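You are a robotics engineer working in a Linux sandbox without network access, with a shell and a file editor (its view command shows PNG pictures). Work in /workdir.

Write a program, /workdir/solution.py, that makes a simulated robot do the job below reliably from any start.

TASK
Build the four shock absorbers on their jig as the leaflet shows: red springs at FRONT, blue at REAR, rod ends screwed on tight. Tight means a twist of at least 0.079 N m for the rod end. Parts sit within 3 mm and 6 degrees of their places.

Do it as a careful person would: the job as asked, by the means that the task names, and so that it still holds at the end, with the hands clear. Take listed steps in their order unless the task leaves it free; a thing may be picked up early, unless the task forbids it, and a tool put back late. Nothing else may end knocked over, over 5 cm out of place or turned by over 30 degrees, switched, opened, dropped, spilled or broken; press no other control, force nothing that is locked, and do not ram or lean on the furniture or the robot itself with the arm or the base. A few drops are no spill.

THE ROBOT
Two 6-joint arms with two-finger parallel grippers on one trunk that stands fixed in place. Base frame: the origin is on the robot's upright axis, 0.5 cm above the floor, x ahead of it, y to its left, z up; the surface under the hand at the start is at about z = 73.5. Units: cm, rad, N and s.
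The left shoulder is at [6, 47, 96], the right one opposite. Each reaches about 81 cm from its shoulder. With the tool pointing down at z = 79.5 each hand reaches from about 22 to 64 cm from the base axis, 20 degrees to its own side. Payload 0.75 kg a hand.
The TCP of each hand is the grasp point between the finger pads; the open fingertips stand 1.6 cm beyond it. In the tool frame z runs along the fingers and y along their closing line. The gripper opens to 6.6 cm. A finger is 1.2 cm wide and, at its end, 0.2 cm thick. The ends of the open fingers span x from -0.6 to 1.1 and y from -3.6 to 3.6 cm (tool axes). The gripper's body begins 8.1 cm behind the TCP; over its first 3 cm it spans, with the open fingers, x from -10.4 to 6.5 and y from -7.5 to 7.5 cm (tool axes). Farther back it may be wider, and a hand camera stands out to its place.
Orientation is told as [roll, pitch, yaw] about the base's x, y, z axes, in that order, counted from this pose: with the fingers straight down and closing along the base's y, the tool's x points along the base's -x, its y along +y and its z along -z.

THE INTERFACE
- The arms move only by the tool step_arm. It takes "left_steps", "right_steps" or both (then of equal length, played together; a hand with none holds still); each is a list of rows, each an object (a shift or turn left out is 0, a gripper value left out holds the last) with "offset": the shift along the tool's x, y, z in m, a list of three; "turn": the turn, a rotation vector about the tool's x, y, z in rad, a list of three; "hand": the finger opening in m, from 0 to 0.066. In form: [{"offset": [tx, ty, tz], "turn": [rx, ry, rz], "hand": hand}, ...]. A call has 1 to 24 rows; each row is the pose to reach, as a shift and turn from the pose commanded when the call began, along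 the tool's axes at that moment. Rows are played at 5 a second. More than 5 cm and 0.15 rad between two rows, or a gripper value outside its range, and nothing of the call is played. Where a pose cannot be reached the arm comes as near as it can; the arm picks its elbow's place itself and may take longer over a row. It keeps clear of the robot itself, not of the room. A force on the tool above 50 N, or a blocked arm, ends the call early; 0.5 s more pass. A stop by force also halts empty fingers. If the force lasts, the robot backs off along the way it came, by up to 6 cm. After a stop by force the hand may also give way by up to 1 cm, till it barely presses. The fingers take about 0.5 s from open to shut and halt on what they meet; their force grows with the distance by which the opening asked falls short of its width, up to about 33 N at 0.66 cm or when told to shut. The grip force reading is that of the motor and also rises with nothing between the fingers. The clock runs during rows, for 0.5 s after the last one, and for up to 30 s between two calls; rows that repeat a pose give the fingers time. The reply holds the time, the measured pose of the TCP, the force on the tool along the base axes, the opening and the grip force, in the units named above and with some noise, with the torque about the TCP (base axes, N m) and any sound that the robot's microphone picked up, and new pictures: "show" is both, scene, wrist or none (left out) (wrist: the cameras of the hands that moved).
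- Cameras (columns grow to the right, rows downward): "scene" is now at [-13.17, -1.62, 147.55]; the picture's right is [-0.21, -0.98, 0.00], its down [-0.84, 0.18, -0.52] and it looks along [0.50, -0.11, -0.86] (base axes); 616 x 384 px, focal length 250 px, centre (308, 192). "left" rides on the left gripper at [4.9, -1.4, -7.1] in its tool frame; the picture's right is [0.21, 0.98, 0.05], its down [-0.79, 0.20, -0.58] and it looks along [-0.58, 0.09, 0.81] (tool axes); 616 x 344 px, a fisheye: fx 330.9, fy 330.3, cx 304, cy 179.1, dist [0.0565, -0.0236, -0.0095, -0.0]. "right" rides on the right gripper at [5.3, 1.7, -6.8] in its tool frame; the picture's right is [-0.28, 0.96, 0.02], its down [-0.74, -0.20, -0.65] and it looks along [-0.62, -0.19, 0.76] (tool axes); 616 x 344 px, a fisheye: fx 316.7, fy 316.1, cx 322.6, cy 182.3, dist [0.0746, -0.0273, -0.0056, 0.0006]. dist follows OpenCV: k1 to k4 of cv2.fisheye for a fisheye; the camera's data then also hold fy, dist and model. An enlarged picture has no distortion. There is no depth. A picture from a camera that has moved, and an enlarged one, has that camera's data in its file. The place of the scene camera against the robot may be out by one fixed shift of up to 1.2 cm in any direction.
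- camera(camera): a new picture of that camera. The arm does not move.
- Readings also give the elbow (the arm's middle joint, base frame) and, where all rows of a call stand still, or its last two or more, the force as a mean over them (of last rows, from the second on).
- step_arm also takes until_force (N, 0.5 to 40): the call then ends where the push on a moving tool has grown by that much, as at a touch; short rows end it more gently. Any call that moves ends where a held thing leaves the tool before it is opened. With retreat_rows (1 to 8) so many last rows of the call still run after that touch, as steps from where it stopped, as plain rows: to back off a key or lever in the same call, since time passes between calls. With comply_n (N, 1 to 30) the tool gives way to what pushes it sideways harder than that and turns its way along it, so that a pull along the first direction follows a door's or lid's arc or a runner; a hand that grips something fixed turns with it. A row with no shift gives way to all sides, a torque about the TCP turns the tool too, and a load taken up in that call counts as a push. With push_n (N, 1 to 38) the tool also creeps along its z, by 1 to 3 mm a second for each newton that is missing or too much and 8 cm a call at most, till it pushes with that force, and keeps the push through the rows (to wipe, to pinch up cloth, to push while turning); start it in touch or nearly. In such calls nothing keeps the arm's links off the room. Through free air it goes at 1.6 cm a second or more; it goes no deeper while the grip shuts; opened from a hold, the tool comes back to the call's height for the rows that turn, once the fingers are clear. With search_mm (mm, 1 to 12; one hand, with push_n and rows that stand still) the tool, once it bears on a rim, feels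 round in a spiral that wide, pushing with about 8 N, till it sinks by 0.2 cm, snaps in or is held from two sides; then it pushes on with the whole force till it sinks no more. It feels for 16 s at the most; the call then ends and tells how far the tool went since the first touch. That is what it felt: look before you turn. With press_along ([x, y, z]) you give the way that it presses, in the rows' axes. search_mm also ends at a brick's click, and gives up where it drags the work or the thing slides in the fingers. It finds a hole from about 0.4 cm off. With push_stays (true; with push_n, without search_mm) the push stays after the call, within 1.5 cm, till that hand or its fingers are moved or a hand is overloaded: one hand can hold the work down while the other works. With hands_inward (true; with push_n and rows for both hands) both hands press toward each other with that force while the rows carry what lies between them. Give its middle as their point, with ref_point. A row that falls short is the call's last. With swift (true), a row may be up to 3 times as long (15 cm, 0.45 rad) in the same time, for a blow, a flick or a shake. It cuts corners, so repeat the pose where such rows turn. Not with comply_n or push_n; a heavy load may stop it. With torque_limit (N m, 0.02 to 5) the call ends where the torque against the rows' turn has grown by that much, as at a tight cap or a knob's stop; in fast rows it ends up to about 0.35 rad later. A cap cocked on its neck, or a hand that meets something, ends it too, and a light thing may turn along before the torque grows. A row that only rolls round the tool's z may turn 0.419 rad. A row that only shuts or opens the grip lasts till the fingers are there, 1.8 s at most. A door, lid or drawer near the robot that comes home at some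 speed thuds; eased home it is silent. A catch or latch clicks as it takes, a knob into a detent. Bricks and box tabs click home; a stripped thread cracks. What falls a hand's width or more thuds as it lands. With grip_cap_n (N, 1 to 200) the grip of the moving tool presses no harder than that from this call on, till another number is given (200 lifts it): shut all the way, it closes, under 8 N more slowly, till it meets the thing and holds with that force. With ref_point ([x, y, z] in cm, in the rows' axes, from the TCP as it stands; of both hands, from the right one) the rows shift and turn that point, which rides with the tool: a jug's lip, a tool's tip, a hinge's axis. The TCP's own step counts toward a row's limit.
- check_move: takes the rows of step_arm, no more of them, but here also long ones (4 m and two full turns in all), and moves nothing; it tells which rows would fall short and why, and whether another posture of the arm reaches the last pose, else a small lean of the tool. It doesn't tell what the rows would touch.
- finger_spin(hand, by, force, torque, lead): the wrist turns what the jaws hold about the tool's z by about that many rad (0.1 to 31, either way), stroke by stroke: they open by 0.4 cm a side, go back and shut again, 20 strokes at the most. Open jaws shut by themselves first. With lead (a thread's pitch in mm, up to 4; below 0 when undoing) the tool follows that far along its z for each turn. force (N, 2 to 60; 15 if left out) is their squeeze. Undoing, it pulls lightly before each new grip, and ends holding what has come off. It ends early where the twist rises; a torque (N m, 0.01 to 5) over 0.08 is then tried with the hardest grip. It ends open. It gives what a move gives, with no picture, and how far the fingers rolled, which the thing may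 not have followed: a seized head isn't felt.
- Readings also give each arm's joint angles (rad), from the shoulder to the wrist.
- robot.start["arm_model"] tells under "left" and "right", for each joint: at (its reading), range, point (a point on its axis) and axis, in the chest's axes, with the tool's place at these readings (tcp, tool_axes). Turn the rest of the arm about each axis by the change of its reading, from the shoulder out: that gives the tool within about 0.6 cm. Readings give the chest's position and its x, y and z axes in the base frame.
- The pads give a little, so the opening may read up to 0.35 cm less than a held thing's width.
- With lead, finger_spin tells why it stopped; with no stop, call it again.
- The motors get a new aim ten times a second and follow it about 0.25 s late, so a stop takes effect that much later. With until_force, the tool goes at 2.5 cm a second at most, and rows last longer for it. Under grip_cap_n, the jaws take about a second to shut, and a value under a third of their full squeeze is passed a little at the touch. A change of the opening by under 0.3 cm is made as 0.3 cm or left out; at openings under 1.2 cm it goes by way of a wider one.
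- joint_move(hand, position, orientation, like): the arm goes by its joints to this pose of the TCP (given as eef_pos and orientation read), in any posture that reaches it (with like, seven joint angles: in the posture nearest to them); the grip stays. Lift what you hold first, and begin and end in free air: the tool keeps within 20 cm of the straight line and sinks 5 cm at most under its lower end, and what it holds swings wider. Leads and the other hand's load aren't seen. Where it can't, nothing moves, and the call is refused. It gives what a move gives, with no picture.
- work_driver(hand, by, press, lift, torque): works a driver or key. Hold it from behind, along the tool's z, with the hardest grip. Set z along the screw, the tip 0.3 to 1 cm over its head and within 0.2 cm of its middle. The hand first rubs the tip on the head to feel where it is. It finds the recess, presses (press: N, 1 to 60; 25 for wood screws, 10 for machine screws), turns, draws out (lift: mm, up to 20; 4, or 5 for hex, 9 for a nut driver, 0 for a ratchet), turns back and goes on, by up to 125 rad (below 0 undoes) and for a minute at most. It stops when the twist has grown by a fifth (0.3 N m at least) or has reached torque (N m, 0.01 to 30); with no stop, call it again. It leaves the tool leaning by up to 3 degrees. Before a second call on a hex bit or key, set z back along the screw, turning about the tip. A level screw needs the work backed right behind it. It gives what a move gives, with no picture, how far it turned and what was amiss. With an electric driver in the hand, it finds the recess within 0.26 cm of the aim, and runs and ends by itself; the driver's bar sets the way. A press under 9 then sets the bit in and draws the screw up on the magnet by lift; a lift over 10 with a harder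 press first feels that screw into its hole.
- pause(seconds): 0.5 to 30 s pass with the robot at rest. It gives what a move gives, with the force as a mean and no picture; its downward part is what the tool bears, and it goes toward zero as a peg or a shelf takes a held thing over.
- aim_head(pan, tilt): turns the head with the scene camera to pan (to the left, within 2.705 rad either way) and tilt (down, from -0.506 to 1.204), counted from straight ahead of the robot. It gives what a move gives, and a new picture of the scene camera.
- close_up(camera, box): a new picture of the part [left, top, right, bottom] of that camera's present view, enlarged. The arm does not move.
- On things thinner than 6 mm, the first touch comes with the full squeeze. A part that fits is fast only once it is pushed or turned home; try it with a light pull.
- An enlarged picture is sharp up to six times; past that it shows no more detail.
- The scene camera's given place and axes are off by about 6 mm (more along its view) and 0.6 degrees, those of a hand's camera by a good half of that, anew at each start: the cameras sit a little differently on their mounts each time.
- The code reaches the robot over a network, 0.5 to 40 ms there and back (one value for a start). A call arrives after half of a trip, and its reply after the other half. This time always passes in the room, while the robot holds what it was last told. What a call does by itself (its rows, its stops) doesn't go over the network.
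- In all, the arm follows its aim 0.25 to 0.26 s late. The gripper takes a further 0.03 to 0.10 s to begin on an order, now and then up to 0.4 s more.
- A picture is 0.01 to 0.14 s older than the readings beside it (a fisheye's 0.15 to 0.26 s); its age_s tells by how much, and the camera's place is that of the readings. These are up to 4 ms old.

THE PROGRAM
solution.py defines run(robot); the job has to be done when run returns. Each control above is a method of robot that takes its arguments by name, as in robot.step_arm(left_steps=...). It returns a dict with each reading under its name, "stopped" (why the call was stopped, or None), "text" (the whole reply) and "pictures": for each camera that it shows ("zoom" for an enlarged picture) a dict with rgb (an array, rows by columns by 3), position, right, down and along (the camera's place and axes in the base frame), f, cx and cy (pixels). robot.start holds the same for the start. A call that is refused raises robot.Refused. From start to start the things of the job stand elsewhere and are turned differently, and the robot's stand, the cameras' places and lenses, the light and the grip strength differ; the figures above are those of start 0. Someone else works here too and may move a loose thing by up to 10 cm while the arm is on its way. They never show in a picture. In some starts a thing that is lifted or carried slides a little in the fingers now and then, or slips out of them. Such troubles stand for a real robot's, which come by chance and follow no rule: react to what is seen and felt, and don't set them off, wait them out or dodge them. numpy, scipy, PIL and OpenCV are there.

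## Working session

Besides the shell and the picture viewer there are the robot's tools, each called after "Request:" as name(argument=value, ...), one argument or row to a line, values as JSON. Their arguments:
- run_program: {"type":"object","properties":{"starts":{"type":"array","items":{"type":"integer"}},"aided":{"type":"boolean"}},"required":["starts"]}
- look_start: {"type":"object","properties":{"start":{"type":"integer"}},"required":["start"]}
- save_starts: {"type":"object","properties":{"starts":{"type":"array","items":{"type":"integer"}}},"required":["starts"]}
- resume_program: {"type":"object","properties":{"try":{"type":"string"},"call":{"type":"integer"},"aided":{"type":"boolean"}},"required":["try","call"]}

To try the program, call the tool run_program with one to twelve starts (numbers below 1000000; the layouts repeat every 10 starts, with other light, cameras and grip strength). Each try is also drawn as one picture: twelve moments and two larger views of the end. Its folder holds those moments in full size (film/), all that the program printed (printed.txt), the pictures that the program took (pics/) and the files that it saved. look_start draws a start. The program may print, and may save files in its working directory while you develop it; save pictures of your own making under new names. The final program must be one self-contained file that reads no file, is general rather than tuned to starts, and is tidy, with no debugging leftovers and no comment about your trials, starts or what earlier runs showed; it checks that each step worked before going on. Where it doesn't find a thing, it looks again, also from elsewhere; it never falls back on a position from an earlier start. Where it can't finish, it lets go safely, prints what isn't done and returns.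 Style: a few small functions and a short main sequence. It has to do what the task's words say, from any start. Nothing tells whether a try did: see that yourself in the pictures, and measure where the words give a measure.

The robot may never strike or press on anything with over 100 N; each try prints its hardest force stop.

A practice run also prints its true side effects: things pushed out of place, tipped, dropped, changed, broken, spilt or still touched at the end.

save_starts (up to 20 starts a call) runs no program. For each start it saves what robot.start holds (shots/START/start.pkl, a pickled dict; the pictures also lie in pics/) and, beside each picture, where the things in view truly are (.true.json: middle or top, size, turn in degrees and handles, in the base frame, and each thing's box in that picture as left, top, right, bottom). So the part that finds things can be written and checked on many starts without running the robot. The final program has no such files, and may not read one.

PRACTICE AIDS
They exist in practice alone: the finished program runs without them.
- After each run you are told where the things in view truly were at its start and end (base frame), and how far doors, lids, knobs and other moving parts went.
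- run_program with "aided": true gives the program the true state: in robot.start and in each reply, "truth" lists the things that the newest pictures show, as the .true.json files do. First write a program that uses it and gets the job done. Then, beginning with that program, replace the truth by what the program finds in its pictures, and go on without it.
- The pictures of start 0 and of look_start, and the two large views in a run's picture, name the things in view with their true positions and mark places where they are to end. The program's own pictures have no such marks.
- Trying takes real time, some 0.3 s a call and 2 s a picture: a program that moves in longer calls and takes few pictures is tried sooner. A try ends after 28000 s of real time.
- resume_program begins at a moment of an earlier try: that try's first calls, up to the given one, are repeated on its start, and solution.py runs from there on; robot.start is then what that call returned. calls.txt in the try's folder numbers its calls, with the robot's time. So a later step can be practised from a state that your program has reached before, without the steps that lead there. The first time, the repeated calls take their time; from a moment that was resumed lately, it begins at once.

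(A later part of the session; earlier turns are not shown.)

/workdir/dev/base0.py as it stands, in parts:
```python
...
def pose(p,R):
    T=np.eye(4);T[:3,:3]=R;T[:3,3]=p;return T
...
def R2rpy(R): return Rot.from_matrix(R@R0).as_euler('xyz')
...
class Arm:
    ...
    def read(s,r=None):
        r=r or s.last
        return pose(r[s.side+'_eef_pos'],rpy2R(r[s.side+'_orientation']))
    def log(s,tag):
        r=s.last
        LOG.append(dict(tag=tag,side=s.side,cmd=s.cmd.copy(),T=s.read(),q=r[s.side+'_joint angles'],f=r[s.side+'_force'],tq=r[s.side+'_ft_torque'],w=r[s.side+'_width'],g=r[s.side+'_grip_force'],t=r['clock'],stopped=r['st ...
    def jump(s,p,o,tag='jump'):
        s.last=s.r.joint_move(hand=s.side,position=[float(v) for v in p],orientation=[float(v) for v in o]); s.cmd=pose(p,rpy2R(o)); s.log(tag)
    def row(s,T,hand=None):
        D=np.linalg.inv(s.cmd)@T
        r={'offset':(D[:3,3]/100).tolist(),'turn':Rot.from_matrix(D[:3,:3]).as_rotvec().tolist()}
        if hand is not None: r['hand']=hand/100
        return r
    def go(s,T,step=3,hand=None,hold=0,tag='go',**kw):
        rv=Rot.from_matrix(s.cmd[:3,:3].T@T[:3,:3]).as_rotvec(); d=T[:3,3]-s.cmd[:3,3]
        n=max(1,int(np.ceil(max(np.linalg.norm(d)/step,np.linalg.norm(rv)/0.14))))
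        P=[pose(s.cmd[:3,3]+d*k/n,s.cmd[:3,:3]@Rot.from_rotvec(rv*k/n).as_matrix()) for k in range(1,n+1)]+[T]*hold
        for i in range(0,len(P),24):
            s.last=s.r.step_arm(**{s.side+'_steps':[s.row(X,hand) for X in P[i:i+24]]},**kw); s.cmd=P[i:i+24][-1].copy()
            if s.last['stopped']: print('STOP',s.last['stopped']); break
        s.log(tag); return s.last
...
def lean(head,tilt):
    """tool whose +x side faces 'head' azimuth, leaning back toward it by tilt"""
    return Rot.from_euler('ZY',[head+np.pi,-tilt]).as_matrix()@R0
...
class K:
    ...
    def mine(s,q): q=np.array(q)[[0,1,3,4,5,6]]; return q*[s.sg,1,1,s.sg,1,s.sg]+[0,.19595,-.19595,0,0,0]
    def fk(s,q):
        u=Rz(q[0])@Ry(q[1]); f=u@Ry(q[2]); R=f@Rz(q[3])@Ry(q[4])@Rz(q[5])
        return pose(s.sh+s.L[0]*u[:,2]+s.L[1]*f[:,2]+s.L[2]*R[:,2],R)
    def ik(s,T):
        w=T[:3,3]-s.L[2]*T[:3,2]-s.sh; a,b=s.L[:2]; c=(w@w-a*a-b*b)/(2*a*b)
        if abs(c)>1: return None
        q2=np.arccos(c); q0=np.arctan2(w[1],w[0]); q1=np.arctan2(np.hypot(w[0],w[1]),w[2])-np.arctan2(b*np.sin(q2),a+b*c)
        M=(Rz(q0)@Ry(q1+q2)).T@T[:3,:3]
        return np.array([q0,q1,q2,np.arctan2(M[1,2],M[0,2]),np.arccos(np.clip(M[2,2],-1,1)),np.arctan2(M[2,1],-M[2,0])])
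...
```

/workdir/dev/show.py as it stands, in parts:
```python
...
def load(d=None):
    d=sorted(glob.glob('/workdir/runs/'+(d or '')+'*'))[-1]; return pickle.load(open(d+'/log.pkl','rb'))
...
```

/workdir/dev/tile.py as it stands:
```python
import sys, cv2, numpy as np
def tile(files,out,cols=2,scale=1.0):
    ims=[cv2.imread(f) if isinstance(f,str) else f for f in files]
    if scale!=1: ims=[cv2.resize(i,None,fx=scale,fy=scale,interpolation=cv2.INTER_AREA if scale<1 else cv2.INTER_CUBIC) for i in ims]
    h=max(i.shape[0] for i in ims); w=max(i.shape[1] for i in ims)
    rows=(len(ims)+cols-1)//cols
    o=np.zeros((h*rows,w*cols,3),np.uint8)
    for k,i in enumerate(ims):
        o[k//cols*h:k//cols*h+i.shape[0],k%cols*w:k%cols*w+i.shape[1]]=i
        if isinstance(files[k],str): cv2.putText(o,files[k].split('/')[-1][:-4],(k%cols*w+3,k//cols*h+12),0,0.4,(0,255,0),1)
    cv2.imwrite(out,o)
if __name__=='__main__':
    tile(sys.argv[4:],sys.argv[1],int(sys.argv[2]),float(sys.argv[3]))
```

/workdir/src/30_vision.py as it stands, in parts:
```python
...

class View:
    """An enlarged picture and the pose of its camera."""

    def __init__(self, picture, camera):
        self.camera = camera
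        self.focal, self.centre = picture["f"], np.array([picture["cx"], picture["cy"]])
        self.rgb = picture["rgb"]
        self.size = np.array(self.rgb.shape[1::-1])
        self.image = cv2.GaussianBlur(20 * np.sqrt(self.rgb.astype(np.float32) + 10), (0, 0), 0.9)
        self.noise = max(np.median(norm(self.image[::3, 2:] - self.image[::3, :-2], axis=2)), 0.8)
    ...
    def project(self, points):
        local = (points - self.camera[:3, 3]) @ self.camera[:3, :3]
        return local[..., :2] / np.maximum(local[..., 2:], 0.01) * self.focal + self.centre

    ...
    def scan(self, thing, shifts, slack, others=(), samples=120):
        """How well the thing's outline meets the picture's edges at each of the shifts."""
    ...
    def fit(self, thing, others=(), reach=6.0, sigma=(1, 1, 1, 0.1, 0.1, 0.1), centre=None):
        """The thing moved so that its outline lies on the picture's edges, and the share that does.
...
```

View /workdir/dev/a.png

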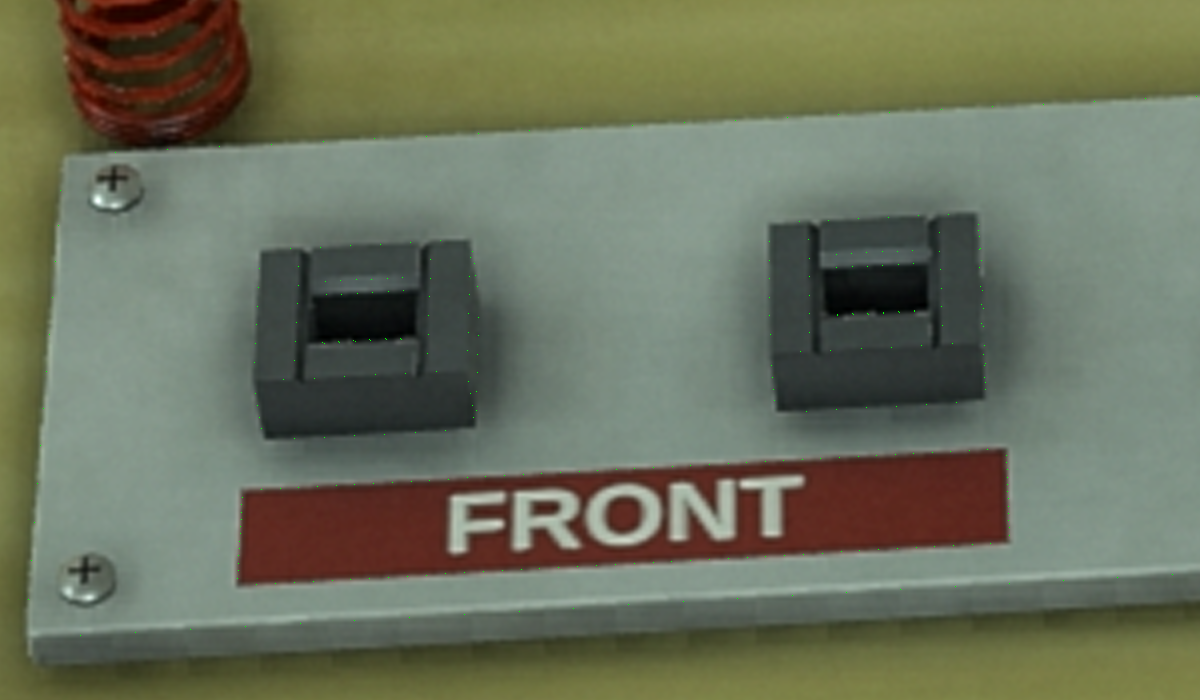

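```bash
cd /workdir && cat dev/base0.py - > solution.py <<'E'
def rows(A,Q,tag):
    P=[A.K.fk(q) for q in Q]; A.last=A.r.step_arm(**{A.side+'_steps':[A.row(X) for X in P]}); A.cmd=P[-1].copy(); A.log(tag)
def main(robot):
    L,R=Arm(robot,'left'),Arm(robot,'right'); R.K=K(robot.start,'right')
    L.jump([22,62,105],[0,0,.5])
    P=np.array([48.5,-7.5,80.5]); T=pose(P+[0,0,6],lean(np.radians(225),.3)); R.jump(T[:3,3]+[0,0,5],R2rpy(T[:3,:3])); R.go(T,hold=3)
    D=np.array([.015,.07,.035,.025,.025,.025]); rng=np.random.default_rng(0)
    for k in range(120):
        X=T if k<20 else pose(T[:3,3]+rng.uniform(-.2,.2,3),T[:3,:3] if k<50 else T[:3,:3]@Rot.from_rotvec(rng.uniform(-.015,.015,3)).as_matrix())
        q=R.K.ik(X); rows(R,[q-D*.5,q-D,q-D],'a'); rows(R,[q-D*f for f in (.6,.35,.2,.1,0,0)],'b')
    print(R.last['text'][:600]); print(robot.check_move(right_steps=[{'offset':[0.0003,0,0]}])['text']); print(robot.start['arm_model']['right']['range'],robot.start['arm_model']['left']['range'])
E
```

```text
(no output)
```

Request:
run_program(
  starts=[0],
  aided=true,
)

```text
start 0: the program ran to its end; ended at 353 s after 244 calls; force stops 0; side effects: none; picture: runs/010_start0/film.png
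truly, at the start (base frame, cm): damper middle [47.3, 25.5, 79.4], turned 67.0 degrees; preload collar middle [50.8, -29.9, 73.9], turned -118.0 degrees; red coil spring middle [66.0, 10.4, 76.3], turned -104.0 degrees; yellow spring cup middle [36.0, 5.9, 74.1], turned 35.0 degrees; damper middle [53.2, 23.4, 79.4], turned 37.0 degrees; preload collar middle [47.2, -23.9, 73.9], turned -77.0 degrees; red coil spring middle [65.3, 3.4, 76.3], turned -83.0 degrees; yellow spring cup middle [63.4, -8.1, 74.1], turned 149.0 degrees; damper middle [45.1, 19.6, 79.4], turned -139.0 degrees; preload collar middle [65.8, -20.1, 73.9], turned 155.0 degrees; blue coil spring middle [67.6, 25.9, 76.3], turned -9.0 degrees; yellow spring cup middle [27.6, -3.5, 74.1], turned 3.0 degrees; damper middle [51.0, 17.5, 79.4], turned -157.0 degrees; preload collar middle [39.6, -43.6, 73.9], turned -175.0 degrees; blue coil spring middle [60.1, -3.8, 76.3], turned -87.0 degrees; yellow spring cup middle [55.1, -9.8, 74.1], turned -50.0 degrees
truly, at the end (base frame, cm): damper middle [47.3, 25.5, 79.4], turned 67.0 degrees; preload collar middle [50.8, -29.9, 73.9], turned -118.0 degrees; red coil spring middle [66.0, 10.4, 76.3], turned -104.0 degrees; yellow spring cup middle [36.0, 5.9, 74.1], turned 35.0 degrees; damper middle [53.2, 23.4, 79.4], turned 37.0 degrees; preload collar middle [47.2, -23.9, 73.9], turned -77.0 degrees; red coil spring middle [65.3, 3.4, 76.3], turned -83.0 degrees; yellow spring cup middle [63.4, -8.1, 74.1], turned 149.0 degrees; damper middle [45.1, 19.6, 79.4], turned -139.0 degrees; preload collar middle [65.8, -20.1, 73.9], turned 155.0 degrees; blue coil spring middle [67.6, 25.9, 76.3], turned -9.0 degrees; yellow spring cup middle [27.6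, -3.5, 74.1], turned 3.0 degrees; damper middle [51.0, 17.5, 79.4], turned -157.0 degrees; preload collar middle [39.6, -43.6, 73.9], turned -175.0 degrees; blue coil spring middle [60.1, -3.8, 76.3], turned -87.0 degrees; yellow spring cup middle [55.1, -9.8, 74.1], turned -50.0 degrees
clock: 353.3
left_eef_pos: [22.09, 62.07, 104.56]
left_orientation: [-0.003, 0.021, 0.499]
left_force: [5.7, 4.9, 4.2]
left_ft_torque: [-0.12, 0.25, 0.06]
left_width: 6.59
left_grip_force: 0.0
left_joint angles: [-0.752, -0.443, 0.0, 2.053, -0.002, 1.555, -0.253]
left_elbow: [0.48, 41.92, 125.7]
right_eef_pos: [48.25, -7.59, 86.1]
right_orientation: [-0.009, -0.281, 0.77]
right_force: [-1.7, -3.9, 2.3]
right_ft_torque: [0.26, -0.18, -0.02]
right_width: 6.59
right_grip_force: 0.0
right_joint angles: [0.752, 0.7, 0.0, 1.204, -0.003, 0.956, -0.016]
right_elbow: [23.52, -30.71, 115.09]
right joint
every row is in reach
[[-3.05433, 3.05433], [-1.81514, 1.22173], [0.0, 0.0], [0.03491, 3.10669], [-3.05433, 3.05433], [-1.8326, 2.19911], [-3.05433, 3.05433]] [[-3.05433, 3.05433], [-1.81514, 1.22173], [0.0, 0.0], [0.03491, 3.10669], [-3.05433, 3.05433], [-1.8326, 2.19911], [-3.05433, 3.05433]]
real time 173
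```

```bash
cd /workdir/dev && cat > t.py <<'E'
from lib import *
import base0
LOG,PICS=pickle.load(open('../runs/010_start0/log.pkl','rb'))
K=base0.K(pickle.load(open('../shots/0/start.pkl','rb')),'right')
np.set_printoptions(precision=2,suppress=True,linewidth=250)
L=[l for l in LOG if l['tag']=='b']; E=np.array([K.ik(l['T'])-K.ik(l['cmd']) for l in L])*1e3
X=np.array([np.r_[(l['T']-l['cmd'])[:3,3]*10,(base0.R2rpy(l['T'][:3,:3])-base0.R2rpy(l['cmd'][:3,:3]))*1e3] for l in L])
for a,b in ((0,20),(20,50),(50,120)): print(E[a:b].mean(0),E[a:b].std(0),X[a:b].std(0))
print(np.array([np.round(K.mine(l['q'])/1.534e-3)-np.round(K.mine(L[0]['q'])/1.534e-3) for l in L[:20]]).astype(int).T)
C=np.array([np.r_[l['cmd'][:3,3]*10,base0.R2rpy(l['cmd'][:3,:3])*1e3] for l in L]); Q=np.array([K.ik(l['cmd'])*1e3 for l in L])
for name,U,V,Ps in (('pos',C[:,:3],X[:,:3],np.arange(.4,3,.02)),('rpy',C[:,3:],X[:,3:],np.arange(1,20,.1)),('q',Q,E,np.arange(1,12,.02))):
    for j in range(U.shape[1]):
        v=V[50:,j]-V[50:,j].mean(); a=[abs(np.mean(v*np.exp(2j*np.pi*U[50:,j]/p)))/v.std()*1.41 for p in Ps]; print(name,j,round(Ps[np.argmax(a)],2),round(max(a),2),end='; ')
E
python t.py
```

```text
[-0.94  4.99  1.19 -2.3  -1.92 -1.15] [0.99 2.26 4.2  1.97 3.7  3.4 ] [0.58 0.64 0.8  1.36 3.29 2.41]
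[-0.67  4.6   1.7  -2.15 -1.78 -1.84] [1.07 2.4  4.61 2.32 2.89 3.16] [0.75 0.63 1.01 1.88 2.81 2.57]
[-0.31  3.49  1.16 -0.93 -1.1  -0.78] [1.23 2.05 3.73 2.24 3.32 3.03] [0.77 0.62 0.81 1.98 3.01 2.44]
[[ 0  1  2  1  1  1  1  1  0  1  1  1  2  2  1  1  1  1  2  1]
 [ 0  0  3  0  3  3  0  2  2  0  4  3  0  3  0  0  2  0  2  4]
 [ 0  0 -6 -2 -3 -5 -2 -2 -5 -2 -9 -3 -3 -7 -3 -2 -3  2 -1 -5]
 [ 0  1  0  1  0  0 -1  1  2  0  1  1 -2  0 -1  2  1  1  0  2]
 [ 0  2  3  2  5  7  1  3  3  3  7  4  2  7  4  1  2  3  2  5]
 [ 0 -1 -1 -3  0 -1  1 -1 -3 -1  0  0  3 -2  3 -2 -2 -2  1  0]]
pos 0 0.48 0.2; pos 1 2.32 0.22; pos 2 1.34 0.29; rpy 0 4.1 0.41; rpy 1 11.9 0.29; rpy 2 3.4 0.31; q 0 1.98 0.34; q 1 4.96 0.38; q 2 1.1 0.45; q 3 1.14 0.32; q 4 1.06 0.39; q 5 1.04 0.41; 
```

```bash
cd /workdir && cat dev/base0.py - > solution.py <<'E'
def rows(A,Q,tag,**kw):
    P=[A.K.fk(q) for q in Q]; A.last=A.r.step_arm(**{A.side+'_steps':[A.row(X) for X in P]},**kw); A.cmd=P[-1].copy(); A.log(tag)
    if A.last['stopped']: print(A.last['stopped'])
def main(robot):
    np.set_printoptions(precision=1,suppress=True,linewidth=250)
    L,R=Arm(robot,'left'),Arm(robot,'right'); R.K=K(robot.start,'right')
    L.jump([22,62,105],[0,0,.5])
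    P=np.array([48.5,-7.5,80.5]); T=pose(P+[0,0,6],lean(np.radians(225),.3))
    D=np.array([.015,.07,.035,.025,.025,.025]); q=R.K.ik(T); F=[.6,.35,.2,.1,0,0]
    for name,f,kw in (('plain',F,{}),('hold',F+[0]*6,{}),('jump',[0,0,0],{}),('slow',list(np.geomspace(.7,.01,18))+[0,0],{}),('comply',F,dict(comply_n=30)),('until',F,dict(until_force=40)),('torque',F,dict(torque_limit=5)),('swift',F,dict(swift=True)),('jm',None,{})):
        R.jump(T[:3,3]+[0,0,5],R2rpy(T[:3,:3])); E=[];X=[]
        try:
          for k in range(12):
            rows(R,[q-D*.5,q-D,q-D],'a'); t=R.last['clock']
            if f: rows(R,[q-D*x for x in f],'b',**kw)
            else: R.jump(T[:3,3],R2rpy(T[:3,:3]))
            E.append((R.K.ik(R.read())-q)*1e3); X.append(np.r_[(R.read()-T)[:3,3]*10,R.last['right_force']])
          print(name,round(R.last['clock']-t,1),np.mean(E,0),np.std(E,0),np.std(X,0))
        except robot.Refused as e: print(name,e)
E
```

```text
(no output)
```

Request:
run_program(
  starts=[0],
  aided=true,
)

```text
start 0: the program ran to its end; ended at 345 s after 204 calls; force stops 0; side effects: none; picture: runs/011_start0/film.png
truly, at the start (base frame, cm): damper middle [47.3, 25.5, 79.4], turned 67.0 degrees; preload collar middle [50.8, -29.9, 73.9], turned -118.0 degrees; red coil spring middle [66.0, 10.4, 76.3], turned -104.0 degrees; yellow spring cup middle [36.0, 5.9, 74.1], turned 35.0 degrees; damper middle [53.2, 23.4, 79.4], turned 37.0 degrees; preload collar middle [47.2, -23.9, 73.9], turned -77.0 degrees; red coil spring middle [65.3, 3.4, 76.3], turned -83.0 degrees; yellow spring cup middle [63.4, -8.1, 74.1], turned 149.0 degrees; damper middle [45.1, 19.6, 79.4], turned -139.0 degrees; preload collar middle [65.8, -20.1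, 73.9], turned 155.0 degrees; blue coil spring middle [67.6, 25.9, 76.3], turned -9.0 degrees; yellow spring cup middle [27.6, -3.5, 74.1], turned 3.0 degrees; damper middle [51.0, 17.5, 79.4], turned -157.0 degrees; preload collar middle [39.6, -43.6, 73.9], turned -175.0 degrees; blue coil spring middle [60.1, -3.8, 76.3], turned -87.0 degrees; yellow spring cup middle [55.1, -9.8, 74.1], turned -50.0 degrees
truly, at the end (base frame, cm): damper middle [47.3, 25.5, 79.4], turned 67.0 degrees; preload collar middle [50.8, -29.9, 73.9], turned -118.0 degrees; red coil spring middle [66.0, 10.4, 76.3], turned -104.0 degrees; yellow spring cup middle [36.0, 5.9, 74.1], turned 35.0 degrees; damper middle [53.2, 23.4, 79.4], turned 37.0 degrees; preload collar middle [47.2, -23.9, 73.9], turned -77.0 degrees; red coil spring middle [65.3, 3.4, 76.3], turned -83.0 degrees; yellow spring cup middle [63.4, -8.1, 74.1], turned 149.0 degrees; damper middle [45.1, 19.6, 79.4], turned -139.0 degrees; preload collar middle [65.8, -20.1, 73.9], turned 155.0 degrees; blue coil spring middle [67.6, 25.9, 76.3], turned -9.0 degrees; yellow spring cup middle [27.6, -3.5, 74.1], turned 3.0 degrees; damper middle [51.0, 17.5, 79.4], turned -157.0 degrees; preload collar middle [39.6, -43.6, 73.9], turned -175.0 degrees; blue coil spring middle [60.1, -3.8, 76.3], turned -87.0 degrees; yellow spring cup middle [55.1, -9.8, 74.1], turned -50.0 degrees
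plain 1.8 [-1.3  5.   1.4 -0.6 -0.9 -2.7] [1.1 2.9 5.8 2.1 3.2 3.8] [0.8 0.9 0.8 2.3 2.  0.9]
hold 2.9 [-1.9  4.6  3.2 -1.3 -3.  -2.2] [1.  1.3 2.8 1.8 2.9 2.8] [0.7 0.5 0.9 2.4 1.9 0.3]
jump row 1 steps farther than a row can; nothing moved
slow 4.5 [-0.6  6.   5.9  0.  -0.1 -1.3] [0.6 1.9 2.8 1.5 4.  2.3] [0.7 0.7 1.1 4.4 4.4 1. ]
comply 1.7 [-1.6  9.4 -5.2 -2.3 -0.1 -0.9] [ 1.5  4.1 13.5  1.3 10.   3.4] [1.1 1.5 2.1 1.9 1.9 0.5]
until 3.2 [-1.1  4.8  3.9 -1.8 -4.1 -1.3] [1.3 2.1 2.8 3.1 2.4 4. ] [0.8 0.6 1.3 3.2 2.7 1. ]
torque 1.8 [-1.9  4.4  3.2 -0.5 -1.9 -3.2] [1.1 2.  4.8 2.3 3.9 2.7] [0.7 0.7 0.9 3.1 3.  1. ]
swift 1.8 [-1.2  4.8  3.2 -1.1 -2.7 -1.8] [1.3 1.6 3.7 2.3 2.9 3.9] [0.9 0.7 0.9 2.6 2.7 0.9]
jm 0.9 [-2.2  4.3 -1.9 -3.7 -2.  -3.4] [0.7 1.7 3.6 1.8 2.9 3.1] [0.3 0.3 0.2 1.1 0.7 0.5]
real time 165
```

```bash
cd /workdir && cat dev/base0.py - > solution.py <<'E'
def jm(A,q,tag='jm'):
    T=A.K.fk(q); l=np.insert((q-[0,.19595,-.19595,0,0,0])*[A.K.sg,1,1,A.K.sg,1,A.K.sg],2,0)
    A.last=A.r.joint_move(hand=A.side,position=T[:3,3].tolist(),orientation=R2rpy(T[:3,:3]).tolist(),like=l.tolist()); A.cmd=T; A.log(tag)
def main(robot):
    np.set_printoptions(precision=1,suppress=True,linewidth=250)
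    L,R=Arm(robot,'left'),Arm(robot,'right'); R.K=K(robot.start,'right')
    L.jump([22,62,105],[0,0,.5])
    P=np.array([48.5,-7.5,80.5]); T=pose(P+[0,0,6],lean(np.radians(225),.3))
    D=np.array([.015,.07,.035,.025,.025,.025]); q=R.K.ik(T)
    for sg in (1,-1):
        E=[];E2=[]
        for k in range(8):
            jm(R,q-sg*D); t=R.last['clock']; jm(R,q); t=R.last['clock']-t; E.append((R.K.ik(R.read())-q)*1e3); R.last=robot.pause(seconds=.5); E2.append((R.K.ik(R.read())-q)*1e3)
        print(round(t,1),np.mean(E,0),np.std(E,0),np.mean(E2,0),np.std(E2,0))
    for j,w in enumerate((1,4,2,1,1,1)):
        o=[]
        for x in [*range(-8,9),*range(8,-9,-1)]:
            jm(R,q+np.eye(6)[j]*x*w*1e-3); o.append((R.K.mine(R.last['right_joint angles'])-q)*1e3)
        o=np.array(o); print(j,o[:,j].round().astype(int),o.std(0))
    t=R.last['clock']; jm(R,q+[-.8,-.5,.3,0,.5,1]); print(R.last['clock']-t,R.last['text'][-300:])
E
```

```text
(no output)
```

Request:
run_program(
  starts=[0],
  aided=true,
)

```text
start 0: the program ran to its end; ended at 200 s after 254 calls; force stops 0; side effects: none; picture: runs/012_start0/film.png
truly, at the start (base frame, cm): damper middle [47.3, 25.5, 79.4], turned 67.0 degrees; preload collar middle [50.8, -29.9, 73.9], turned -118.0 degrees; red coil spring middle [66.0, 10.4, 76.3], turned -104.0 degrees; yellow spring cup middle [36.0, 5.9, 74.1], turned 35.0 degrees; damper middle [53.2, 23.4, 79.4], turned 37.0 degrees; preload collar middle [47.2, -23.9, 73.9], turned -77.0 degrees; red coil spring middle [65.3, 3.4, 76.3], turned -83.0 degrees; yellow spring cup middle [63.4, -8.1, 74.1], turned 149.0 degrees; damper middle [45.1, 19.6, 79.4], turned -139.0 degrees; preload collar middle [65.8, -20.1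, 73.9], turned 155.0 degrees; blue coil spring middle [67.6, 25.9, 76.3], turned -9.0 degrees; yellow spring cup middle [27.6, -3.5, 74.1], turned 3.0 degrees; damper middle [51.0, 17.5, 79.4], turned -157.0 degrees; preload collar middle [39.6, -43.6, 73.9], turned -175.0 degrees; blue coil spring middle [60.1, -3.8, 76.3], turned -87.0 degrees; yellow spring cup middle [55.1, -9.8, 74.1], turned -50.0 degrees
truly, at the end (base frame, cm): damper middle [47.3, 25.5, 79.4], turned 67.0 degrees; preload collar middle [50.8, -29.9, 73.9], turned -118.0 degrees; red coil spring middle [66.0, 10.4, 76.3], turned -104.0 degrees; yellow spring cup middle [36.0, 5.9, 74.1], turned 35.0 degrees; damper middle [53.2, 23.4, 79.4], turned 37.0 degrees; preload collar middle [47.2, -23.9, 73.9], turned -77.0 degrees; red coil spring middle [65.3, 3.4, 76.3], turned -83.0 degrees; yellow spring cup middle [63.4, -8.1, 74.1], turned 149.0 degrees; damper middle [45.1, 19.6, 79.4], turned -139.0 degrees; preload collar middle [65.8, -20.1, 73.9], turned 155.0 degrees; blue coil spring middle [67.6, 25.9, 76.3], turned -9.0 degrees; yellow spring cup middle [27.6, -3.5, 74.1], turned 3.0 degrees; damper middle [51.0, 17.5, 79.4], turned -157.0 degrees; preload collar middle [39.6, -43.6, 73.9], turned -175.0 degrees; blue coil spring middle [60.1, -3.8, 76.3], turned -87.0 degrees; yellow spring cup middle [55.1, -9.8, 74.1], turned -50.0 degrees
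0.9 [-2.5  3.7 -1.2 -2.8 -3.6 -5.7] [1.  1.7 3.2 2.6 3.5 2.4] [-1.8  4.2  2.  -2.8 -4.2 -4.3] [1.2 1.5 3.8 3.4 4.  3.6]
0.8 [ 2.1 52.  14.5  4.5  5.   2.6] [0.5 1.3 2.3 1.2 2.3 3.4] [ 2.1 50.5 14.5  2.1  2.9  2.2] [0.8 1.1 2.3 1.8 2.7 3.8]
0 [-5 -5 -5 -5 -5 -5 -5 -5 -3 -3 -1  0  0  2  2  2  2  2  2  2  2  2  2  2  2  0 -1 -1 -1 -3 -3 -3 -3 -5] [2.9 0.9 0.  2.  1.7 3.1]
1 [22 22 22 22 22 22 22 22 22 22 22 22 22 27 29 31 38 38 38 38 38 38 38 38 38 38 38 38 38 34 34 29 25 24] [0.  7.2 1.3 1.5 2.6 1. ]
2 [-5 -7 -7 -7 -5 -4 -2 -2 -2  5 10 12 12 17 19 17 21 21 21 21 21 15 15  8  7  5  5  3  2  0  0  0 -4 -9] [0.4 0.5 9.8 2.1 3.8 0.7]
3 [ -5  -6  -6  -6  -6  -6  -6  -3  -3  -3  -3  -3  -3   4   6   6   6   6   6   6   6   6   6   6   6   2   2   2   2   2 -10 -10 -10 -10] [0.  0.  2.1 5.7 1.  2.1]
4 [-7 -7 -7 -7 -7  2  4  4  4  4  4  4  4  4  4  4  4  4  4  4  4  4  4  4  2  2  2  2  2  2 -1 -1 -1 -1] [0.  0.  1.  1.9 3.8 0.7]
5 [-4 -6 -6 -6 -6 -6 -6 -6 -6 -3 -3 -3 -3 -3 -3 -3  3  3  3  3  3  3  3  3  3  3  3  3  3 -4 -4 -4 -4 -4] [0.  0.  0.9 1.7 2.3 3.8]
1.700000000000017 6, -0.28, -0.02]
right_width: 6.59
right_grip_force: 0.1
right_joint angles: [-0.051, 0.232, 0.0, 1.506, 0.014, 1.433, 0.951]
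right_elbow: [18.69, -47.59, 123.79]
chest position: [0.0, -0.02, 96.0]
chest axes: [[1.0, -0.0001, 0.0], [0.0001, 1.0, 0.0], [0.0, 0.0, 1.0]]
head pan, tilt: [-0.213, 1.028]
real time 101
```

```bash
cd /workdir && cat > src/10_geometry.py <<'E'
"""Builds four shock absorbers on their jig with two soft arms, guided by the cameras.

Lengths are in cm, angles in rad, poses are 4 x 4 matrices in the base frame.
"""
import itertools

import cv2
import numpy as np
from numpy.linalg import inv, norm
from scipy.optimize import least_squares
from scipy.spatial.distance import cdist
from scipy.spatial.transform import Rotation


class Setback(Exception):
    """A step did not work."""


# ---------------------------------------------------------------- geometry

UP = np.array([0.0, 0.0, 1.0])
FINGERS_DOWN = np.diag([-1.0, 1.0, -1.0])


def pose(position=(0, 0, 0), rotation=None):
    result = np.eye(4)
    result[:3, 3] = position
    if rotation is not None:
        result[:3, :3] = rotation
    return result


def rot(vector):
    return cv2.Rodrigues(np.asarray(vector, float))[0]


def rotvec(matrix):
    return Rotation.from_matrix(matrix[:3, :3]).as_rotvec()


def rot_y(angle):
    return rot([0, angle, 0])


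def rot_z(angle):
    return rot([0, 0, angle])


def unit(vectors):
    return vectors / (norm(vectors, axis=-1, keepdims=True) + 1e-12)


def wrap(angle, period=2 * np.pi):
    return (angle + period / 2) % period - period / 2


def heading(vector):
    return np.arctan2(vector[1], vector[0])


def tilt(frame):
    return np.arccos(np.clip(frame[2, 2], -1, 1))


def swing(start, end):
    """The least turn that takes one direction into the other."""
    axis = np.cross(start, end)
    return unit(axis) * np.arctan2(norm(axis), np.dot(start, end))


def apply(frame, points):
    return np.asarray(points, float) @ frame[:3, :3].T + frame[:3, 3]


def moved(frame, shift=(0, 0, 0), turn=(0, 0, 0), about=None):
    """The frame turned about a point (its origin by default) and shifted, along the base axes."""
    about = frame[:3, 3] if about is None else about
    rotation = rot(turn)
    return pose(about - rotation @ about + shift, rotation) @ frame


def raised(frame, height):
    return pose(height * UP) @ frame


def grid(*axes):
    return np.stack(np.meshgrid(*axes, indexing="ij"), -1).reshape(-1, len(axes))


def span(half, step):
    count = int(np.ceil(half / step))
    return np.arange(-count, count + 1) * step


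def placed(frame, balls):
    """Balls are rows of a centre and a radius."""
    return np.c_[apply(frame, balls[:, :3]), balls[:, 3]]


def gap(balls, others):
    return (cdist(balls[:, :3], others[:, :3]) - balls[:, 3:] - others[:, 3]).min(initial=np.inf)


E
cat > src/20_shapes.py <<'E'
# ---------------------------------------------------------------- shapes
# An edge sample is a point, a tangent and the signed radius by which the edge is rounded.

def line(start, end, count, radius=0.0):
    start, end = np.array(start, float), np.array(end, float)
    points = np.linspace(start, end, count + 2)[1:-1]
    return np.vstack([np.c_[points, np.tile([*unit(end - start), side], (count, 1))]
                      for side in {radius, -radius}])


def circle(radius, height):
    angles = np.linspace(0, 2 * np.pi, int(12 + 26 * radius), endpoint=False)
    cos, sin, zero = np.cos(angles), np.sin(angles), 0 * angles
    return np.c_[radius * cos, radius * sin, zero + height, -sin, cos, zero, zero]


def cylinder(radius, low, high):
    sides = line(low * UP, high * UP, int(2 + 5 * (high - low)), radius)
    return np.vstack([circle(radius, low), circle(radius, high), sides])


def rectangle(xs, ys, height):
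    corners = np.array([(xs[i], ys[j], height) for i, j in ((0, 0), (1, 0), (1, 1), (0, 1), (0, 0))])
    return np.vstack([line(a, b, int(1.5 * norm(b - a)) + 3) for a, b in zip(corners, corners[1:])])


def block_edges(half, centre, radius=0.0):
    corners = grid(*[[radius - h, h - radius] for h in half]) + centre
    return np.vstack([line(a, b, int(1.5 * norm(b - a)) + 4, radius)
                      for a, b in itertools.combinations(corners, 2) if np.count_nonzero(a != b) == 1])


def block(half, centre, radius=0.0):
    """Inside test of a rounded block."""
    core = np.array(half) - radius - 0.01
    return lambda p: norm(np.maximum(np.abs(p - centre) - core, 0), axis=-1) <= radius


def tube(radius, low, high, bore=-1.0):
    """Inside test of a tube on the z axis."""
    def inside(p):
        distance = np.hypot(p[..., 0], p[..., 1])
        return (distance > bore + 0.02) & (distance < radius - 0.02) & (p[..., 2] > low) & (p[..., 2] < high)
    return inside


def row_of_balls(start, end, count):
    return np.linspace(start, end, count)


class Shape:
    """Edges to look for, solids that hide edges, and balls to keep clear of."""

    def __init__(self, name, edges, solids, balls):
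        self.name, self.edges, self.solids, self.balls = name, np.vstack(edges), solids, np.vstack(balls)
        self.height = self.edges[:, 2].max()


class Thing:
    """A shape at a pose and scale."""

    def __init__(self, shape, frame, scale):
        self.shape, self.pose, self.scale = shape, frame, scale

    def at(self, frame):
        return Thing(self.shape, frame, self.scale)

    def point(self, height):
        return apply(self.pose, height * self.scale * UP)

    @property
    def middle(self):
        return self.point(self.shape.height / 2)

    @property
    def balls(self):
        return placed(self.pose, self.shape.balls * self.scale)

    def contains(self, points):
        local = apply(inv(self.pose), points) / self.scale
        return np.any([inside(local) for inside in self.shape.solids], axis=0)


def fingers_shape(width):
    """The fingertips in the tool frame, with balls round the whole hand."""
    edges, balls = [], [row_of_balls((x, -6, -10, 2.5), (x, 6, -10, 2.5), 5) for x in (-1.5, 1.5)]
    balls += [row_of_balls((0, 0, -14, 4.5), (0, 0, -20, 4.5), 3), (-8, -1.5, -13, 3.6), (-8, 1.5, -13, 3.6)]
    for side in (1, -1):
        tip, back, window = ((np.array(points) + (0, width / 2, 0)) * (1, side, 1) for points in (
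            [(-0.156, -0.01, 1.6), (0.85, -0.01, 1.6), (0.85, 0.16, 1.6), (-0.156, 0.16, 1.6)],
            [(-1.2, 0.281, -1.4), (1.435, 0.281, -1.4), (1.45, 1.44, -1.4), (-1.3, 1.44, -1.4)],
            [(0.24, 0.164, -0.19), (-0.185, 0.281, -1.4), (0.47, 0.281, -1.4)]))
        edges += [line(a, b, 20) for a, b in zip(tip, back)] + [line(tip[0], tip[1], 14), line(tip[1], tip[2], 3)]
        edges += [line(window[0], corner, 10) for corner in window[1:]]
        for depth in (0.1, 0.45, 0.9, 1.5, 2.3, 3.3, 4.6, 6.2, 8.0):
            radius, flare = min(0.09 + 0.17 * depth, 1.2), min(depth, 6.2)
            y = side * (width / 2 + 0.07 * flare + radius)
            balls.append(row_of_balls((radius - 0.2 - 0.4 * flare, y, 1.6 - depth, radius),
                                      (0.88 + 0.28 * flare - radius, y, 1.6 - depth, radius), 3))

    def inside(p):
        x, y, depth = p[..., 0], np.abs(p[..., 1]) - width / 2, 1.6 - p[..., 2]
        return ((depth > 0) & (depth < 7) & (y > 0.02 + 0.097 * depth) & (y < 0.13 + 0.427 * depth)
                & (x > -0.13 - 0.348 * depth) & (x < 0.82 + 0.195 * depth))
    return Shape("fingers", edges, [inside], balls)


def spring_shape(name):
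    edges = [cylinder(1.3, 0, 0.54), cylinder(1.3, 5.21, 5.75), circle(1.1, 5.75), circle(1.1, 0)]
    solids = [tube(1.3, 0, 0.54, 1.1), tube(1.3, 5.21, 5.75, 1.1)]
    return Shape(name, edges, solids, [row_of_balls((0, 0, 0.8, 1.45), (0, 0, 5, 1.45), 4)])


PLATE_THICKNESS, SOCKET_HEIGHT = 0.6, 1.3
SOCKET_PLACES = [(0, y, 0) for y in (10.5, 3.5, -3.5, -10.5)]
SOCKET_BLOCKS = [((1.15, 1.45, SOCKET_HEIGHT / 2), place + SOCKET_HEIGHT / 2 * UP) for place in SOCKET_PLACES]
PLATE_RIM = rectangle((-4.2, 4.2), (-15, 15), 0)
JIG = Shape("jig",
            [PLATE_RIM, rectangle((-3.59, -2), (1.8, 12.2), 0), rectangle((-3.59, -2), (-12.2, -1.8), 0),
             *[block_edges(*socket) for socket in SOCKET_BLOCKS],
             *[rectangle((-0.42, 0.42), (y - 0.75, y + 0.75), 1.14) for _, y, _ in SOCKET_PLACES]],
            [block(np.subtract(half, 0.08 * UP), centre - 0.08 * UP) for half, centre in SOCKET_BLOCKS],
            [np.c_[PLATE_RIM[:, :3] * (0.92, 0.98, 0) - 0.3 * UP, np.full(len(PLATE_RIM), 0.45)],
             *[(0, y, 0.3, 1.9) for _, y, _ in SOCKET_PLACES]])

COLLAR = Shape("collar", [cylinder(1.4, 0, 0.88), circle(1.052, 0.88), circle(0.99, 0.82), circle(0.99, 0.06)],
               [tube(1.4, 0, 0.88, 1.04)], [(0, 0, 0.1, 1.5)])
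CUP = Shape("cup", [cylinder(1.35, 0, 0.6), cylinder(0.65, 0.6, 1.2), circle(0.21, 1.2)],
            [tube(1.35, 0, 0.6), tube(0.65, 0, 1.2)], [(0, 0, 0.1, 1.4)])
RED_SPRING, BLUE_SPRING = spring_shape("red spring"), spring_shape("blue spring")

ROD_HEAD = ((0.7, 0.33, 0.635), 1.765 * UP, 0.165)
ROD_END = Shape("rod end",
                [cylinder(0.547, 0, 1.13), block_edges(*ROD_HEAD),
                 *[circle(radius, side)[:, [0, 2, 1, 3, 5, 4, 6]] + (0, 0, 1.807, 0, 0, 0, 0)
                   for radius in (0.352, 0.145) for side in (0.335, -0.335)]],
                [tube(0.547, 0, 1.13), block(*ROD_HEAD)], [(0, 0, 0.55, 0.7), (0, 0, 1.75, 0.8)])

DAMPER = Shape("damper",
               [cylinder(1.18, 1.45, 2.25), cylinder(0.9, 2.25, 6.45), circle(0.72, 6.65), cylinder(0.5, 6.65, 7.05),
                circle(0.37, 7.15), cylinder(0.175, 7.15, 9.7), cylinder(0.175, 9.7, 10.4)],
               [tube(1.18, 1.45, 2.25), tube(0.9, 2, 6.45), tube(0.72, 6, 6.65), tube(0.5, 6, 7.05), tube(0.175, 7, 10.4)],
               [row_of_balls((0, 0, 1.8, 1.25), (0, 0, 6.2, 1.0), 5), row_of_balls((0, 0, 7.5, 0.3), (0, 0, 10.3, 0.3), 6)])


E
python - <<'E'
import re
s=open('/workdir/src/30_vision.py').read()
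s=s.replace('''class View:
''','''def camera_pose(picture):
    axes = np.c_[picture["right"], picture["down"], picture["along"]]
    return pose(picture["position"], Rotation.from_matrix(axes).as_matrix())


def box_round(pixel, size, picture):
    """A box of that size round the pixel, pushed inside the picture."""
    half = np.array(size) / 2
    centre = np.clip(pixel, half, np.array(picture["rgb"].shape[1::-1]) - half)
    return np.r_[centre - half, centre + half].tolist()


class View:
''')
s=s.rstrip()+'''

    def find(self, thing, radius, others=(), depth=0.0, **options):
        """As fit, for a thing that may be so far off across the line of sight and along it."""
        ray = thing.middle - self.camera[:3, 3]
        pixel = norm(ray) / self.focal
        slack = int(np.clip(radius / pixel / 15, 2, 5))
        across = span(radius, slack * pixel)
        shifts = grid(span(depth, 0.04 * norm(ray)), across, across) @ np.linalg.svd(ray[None])[2]
        best = shifts[self.scan(thing, shifts, slack, others).argmax()]
        return self.fit(thing.at(moved(thing.pose, best)), others, 2 * slack, **options)


'''
open('/workdir/src/30_vision.py','w').write(s)
E
cat > src/40_arm.py <<'E'
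# ---------------------------------------------------------------- arms
# Postures count six joints so that the tool's axes are Rz Ry Ry Rz Ry Rz, with straight links.

JOINTS = [0, 1, 3, 4, 5, 6]
STRAIGHTEST_ELBOW = 0.4
OPEN_WIDE = 6.6


class Arm:
    """An arm with its hand camera. Poses are true ones: the readings corrected by the calibration."""

    def __init__(self, robot, side):
        self.robot, self.side = robot, side
        model, self.lens = robot.start["arm_model"][side], robot.start["pictures"][side]
        shoulder, elbow, wrist = np.array(model["point"])[[1, 3, 5]]
        self.shoulder = shoulder + robot.start["chest position"]
        self.links = [norm(elbow - shoulder), norm(wrist - elbow), norm(model["tcp"] - wrist)]
        self.outward = np.sign(shoulder[1])
        self.signs = np.array([-self.outward, 1, 1, -self.outward, 1, -self.outward])
        self.zeros = np.array([0, 0.196, -0.196, 0, 0, 0])
        self.low, self.high = np.array(model["range"])[JOINTS].T + self.zeros + [[0.06], [-0.06]]
        self.low[2] = STRAIGHTEST_ELBOW
        self.offsets, self.trim = np.zeros(6), np.zeros((2, 6))
        self.note(robot.start)
        self.mount = inv(self.tool) @ camera_pose(self.lens)
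        self.aim, self.load = None, None

    def note(self, reply):
        """Takes over the readings of a reply."""
        self.reply, self.width = reply, reply[self.side + "_width"]
        angles = np.array(reply[self.side + "_joint angles"])[JOINTS] * self.signs + self.zeros
        axes = Rotation.from_euler("xyz", reply[self.side + "_orientation"]).as_matrix() @ FINGERS_DOWN
        finer = self.solutions(pose(reply[self.side + "_eef_pos"], axes))
        self.reading = next((q for q in finer if norm(q - angles) < 0.02), angles)

    @property
    def posture(self):
        return self.reading + self.offsets

    @property
    def tool(self):
        return self.forward(self.posture)

    @property
    def fingers(self):
        return Thing(fingers_shape(self.width), self.tool, 1.0)

    @property
    def held(self):
        return self.load.at(self.tool @ self.load.pose)

    def elbow(self, q):
        return self.shoulder + self.links[0] * rot_z(q[0]) @ rot_y(q[1]) @ UP

    def forward(self, q):
        forearm = rot_z(q[0]) @ rot_y(q[1] + q[2])
        axes = forearm @ rot_z(q[3]) @ rot_y(q[4]) @ rot_z(q[5])
        return pose(self.elbow(q) + self.links[1] * forearm[:, 2] + self.links[2] * axes[:, 2], axes)

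    def solutions(self, tool):
        upper, lower, hand = self.links
        wrist = tool[:3, 3] - hand * tool[:3, 2] - self.shoulder
        cosine = (wrist @ wrist - upper ** 2 - lower ** 2) / (2 * upper * lower)
        if abs(cosine) > 1:
            return []
        waist, bend = heading(wrist), np.arccos(cosine)
        lift = np.arctan2(norm(wrist[:2]), wrist[2]) - np.arctan2(lower * np.sin(bend), upper + lower * cosine)
        rest = rot_y(-lift - bend) @ rot_z(-waist) @ tool[:3, :3]
        return [np.array([waist, lift, bend, heading(flip * rest[:, 2]), flip * tilt(rest),
                          np.arctan2(flip * rest[2, 1], -flip * rest[2, 0])]) for flip in (1, -1)]

    def inverse(self, tool, near=None):
        """The posture that reaches the pose, or None. With near, it continues that posture."""
        postures = [q for q in self.solutions(tool)
                    if np.all(q - self.offsets > self.low) and np.all(q - self.offsets < self.high)]
        if near is None:
            return min(postures, key=lambda q: abs(q[3]), default=None)
        return next((q for q in postures if np.abs(q - near).max() < 1.4), None)

    def balls(self, q, hand):
        """Balls round the forearm, the camera and the hand."""
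        tool = self.forward(q)
        forearm = row_of_balls((*self.elbow(q), 5), (*apply(tool, -self.links[2] * UP), 4), 8)
        return np.vstack([placed(tool, np.vstack([hand, (*apply(self.mount, -0.6 * UP), 1.5)])), forearm])

    def command(self, q, directions):
        """The motor angles at which the soft joints come to rest in the posture, coming in these directions."""
        hand = self.forward(q)[:3, 2]
        forearm, weight = rot_z(q[0]) @ rot_y(q[1] + q[2]), np.cross(UP, hand)
        lever = np.sin(q[1]) + 0.6 * np.sin(q[1] + q[2]) + 0.15 * hand @ rot_z(q[0])[:, 0]
        sag = [0, 4.5 + 17 * lever, 6, 11 * weight @ forearm[:, 2], 3 * weight @ forearm @ rot_z(q[3])[:, 1], 0]
        friction = np.array([2.0, 10 + 8.5 * abs(lever), 6.5, 2.3, 3, 2.2])
        trim = np.where(directions > 0, *self.trim) * np.abs(directions)
        return q - self.offsets + (directions * friction - sag) / 1000 + trim

    def jump(self, q):
        """Goes straight through joint space."""
        angles = self.command(q, np.clip((q - self.posture) / 0.02, -1, 1))
        aim = self.forward(angles)
        self.note(self.robot.joint_move(
            hand=self.side, position=aim[:3, 3].tolist(),
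            orientation=Rotation.from_matrix(aim[:3, :3] @ FINGERS_DOWN).as_euler("xyz").tolist(),
            like=np.insert((angles - self.zeros) * self.signs, 2, 0).tolist()))
        self.finish(aim)

    def finish(self, aim):
        """The commanded pose is known only after a call that ran through."""
        self.aim = None if self.reply["stopped"] or "out of reach" in self.reply["text"] else aim
        if self.reply["stopped"]:
            raise Setback(f"the {self.side} arm was stopped: {self.reply['stopped']}")

    def follow(self, tools, free=True, **options):
        """Plays a path of up to 20 poses. In free air, the miss at its end trims the friction model."""
        if self.aim is None:
            self.jump(self.posture)
        path = [self.posture]
        for tool in tools:
            path.append(self.inverse(tool, path[-1]))
            if path[-1] is None:
                raise Setback(f"the {self.side} arm cannot reach that far")
        steps = np.diff(path, axis=0)
        directions = np.sign(steps) * (np.abs(steps) * len(steps) > 0.001)
        aims = [self.forward(self.command(q, d)) for q, d in zip(path, [*directions, directions[-1]])]
        rows = [inv(self.aim) @ aim for aim in aims + aims[-1:]]
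        rows = [{"offset": (row[:3, 3] / 100).tolist(), "turn": rotvec(row).tolist()} for row in rows]
        self.note(self.robot.step_arm(**{self.side + "_steps": rows}, **options))
        self.finish(aims[-1])
        if free:
            miss = np.clip(path[-1] - self.posture, -0.008, 0.008) * [0.4, 0.6, 0.4, 0.1, 0.2, 0.1]
            self.trim = np.clip(self.trim + miss * [directions[-1] > 0, directions[-1] < 0], -0.012, 0.012)

    def slide(self, goal, step=1.0, free=True):
        """Goes along a straight line."""
        start = self.tool
        shift, turn = goal[:3, 3] - start[:3, 3], rotvec(goal @ inv(start))
        count = int(np.clip(max(norm(shift) / step, norm(turn) / 0.06) + 1.5, 1, 20))
        shares = np.sin(np.arange(1, count + 1) / count * np.pi / 2)
        self.follow([moved(start, share * shift, share * turn) for share in shares], free)

    def settle(self, goal, tolerance=0.12, tries=4):
        for _ in range(tries):
            self.slide(goal)
            if norm((goal - self.tool)[:3, 3]) < tolerance:
                break

    def grip(self, width, **options):
        self.note(self.robot.step_arm(**{self.side + "_steps": [{"hand": width / 100}] * 2}, **options))
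        self.finish(self.aim)

    def look(self, point, radius):
        """An enlarged picture of the hand camera that shows so much round the point."""
        camera = self.tool @ self.mount
        local = apply(inv(camera), point)
        angle = np.arctan2(norm(local[:2]), local[2])
        pixel = (self.lens["cx"], self.lens["cy"]) + self.lens["f"] * angle * unit(local[:2])
        size = np.clip(2 * self.lens["f"] * np.arctan(radius / norm(local)), 104, 336)
        reply = self.robot.close_up(camera=self.side, box=box_round(pixel, (size, size), self.lens))
        self.note(reply)
        return View(reply["pictures"]["zoom"], self.tool @ self.mount)


class Head:
    """The scene camera, turned toward the table."""

    def __init__(self, robot):
        self.robot = robot
        self.lens = robot.aim_head(pan=-0.1, tilt=0.85)["pictures"]["scene"]
        self.whole = View(self.lens, camera_pose(self.lens))

    def look(self, point, zoom=6.0):
        box = box_round(self.whole.project(point), self.whole.size / zoom, self.lens)
        return View(self.robot.close_up(camera="scene", box=box)["pictures"]["zoom"], self.whole.camera)


E
python - <<'E'
import pickle
s=pickle.load(open('/workdir/shots/0/start.pkl','rb'))
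print(s.keys()); print(s['chest position']); print({k:v for k,v in s['pictures']['left'].items() if k!='rgb'})
print(s['arm_model']['right'])
E
head -5 runs/008_start3/calls.txt; tail -3 runs/008_start3/calls.txt
```

```text
dict_keys(['stopped', 'text', 'clock', 'left_eef_pos', 'left_orientation', 'left_force', 'left_ft_torque', 'left_width', 'left_grip_force', 'left_joint angles', 'left_elbow', 'right_eef_pos', 'right_orientation', 'right_force', 'right_ft_torque', 'right_width', 'right_grip_force', 'right_joint angles', 'right_elbow', 'chest position', 'chest axes', 'head pan, tilt', 'pictures', 'arm_model'])
[0.0, -0.02, 96.0]
{'position': array([ 36.23,  37.57, 113.99]), 'right': array([-0.2128,  0.9762, -0.0398]), 'down': array([0.7956, 0.1968, 0.573 ]), 'along': array([ 0.5672,  0.0902, -0.8187]), 'f': 330.9, 'cx': 304.0, 'cy': 179.1, 'fy': 330.3, 'dist': array([ 0.0565, -0.0236, -0.0095, -0.    ]), 'model': 'fisheye', 'age_s': 0.219}
{'at': [0.94178, 0.46112, 0.0, 1.08804, 0.00122, 1.6064, 0.94056], 'range': [[-3.05433, 3.05433], [-1.81514, 1.22173], [0.0, 0.0], [0.03491, 3.10669], [-3.05433, 3.05433], [-1.8326, 2.19911], [-3.05433, 3.05433]], 'point': [[6.0, -47.0, -4.8], [6.0, -47.0, 0.0], [6.0, -47.0, 0.0], [16.99, -31.89, 24.22], [28.76, -15.73, 24.65], [34.64, -7.64, 24.87], [34.54, -7.75, 14.39]], 'axis': [[0.0, 0.0, 1.0], [-0.8086, 0.5884, 0.0], [0.0, 0.0, 0.0], [-0.8086, 0.5884, 0.0], [0.5882, 0.8084, 0.0216], [-0.8086, 0.5883, 0.0013], [-0.0092, -0.0105, -0.9999]], 'slides': [False, False, False, False, False, False, False], 'tcp': [34.46, -7.85, 4.89], 'tool_axes': [[-1.0, -0.0005, 0.0084], [-0.0006, 0.9999, -0.0105], [-0.0084, -0.0105, -0.9999]]}
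1 2.0 s joint_move
2 4.8 s joint_move
3 5.9 s aim_head
4 5.9 s close_up
5 6.0 s close_up
219 377.8 s close_up
220 379.9 s step_arm
221 379.9 s close_up
```

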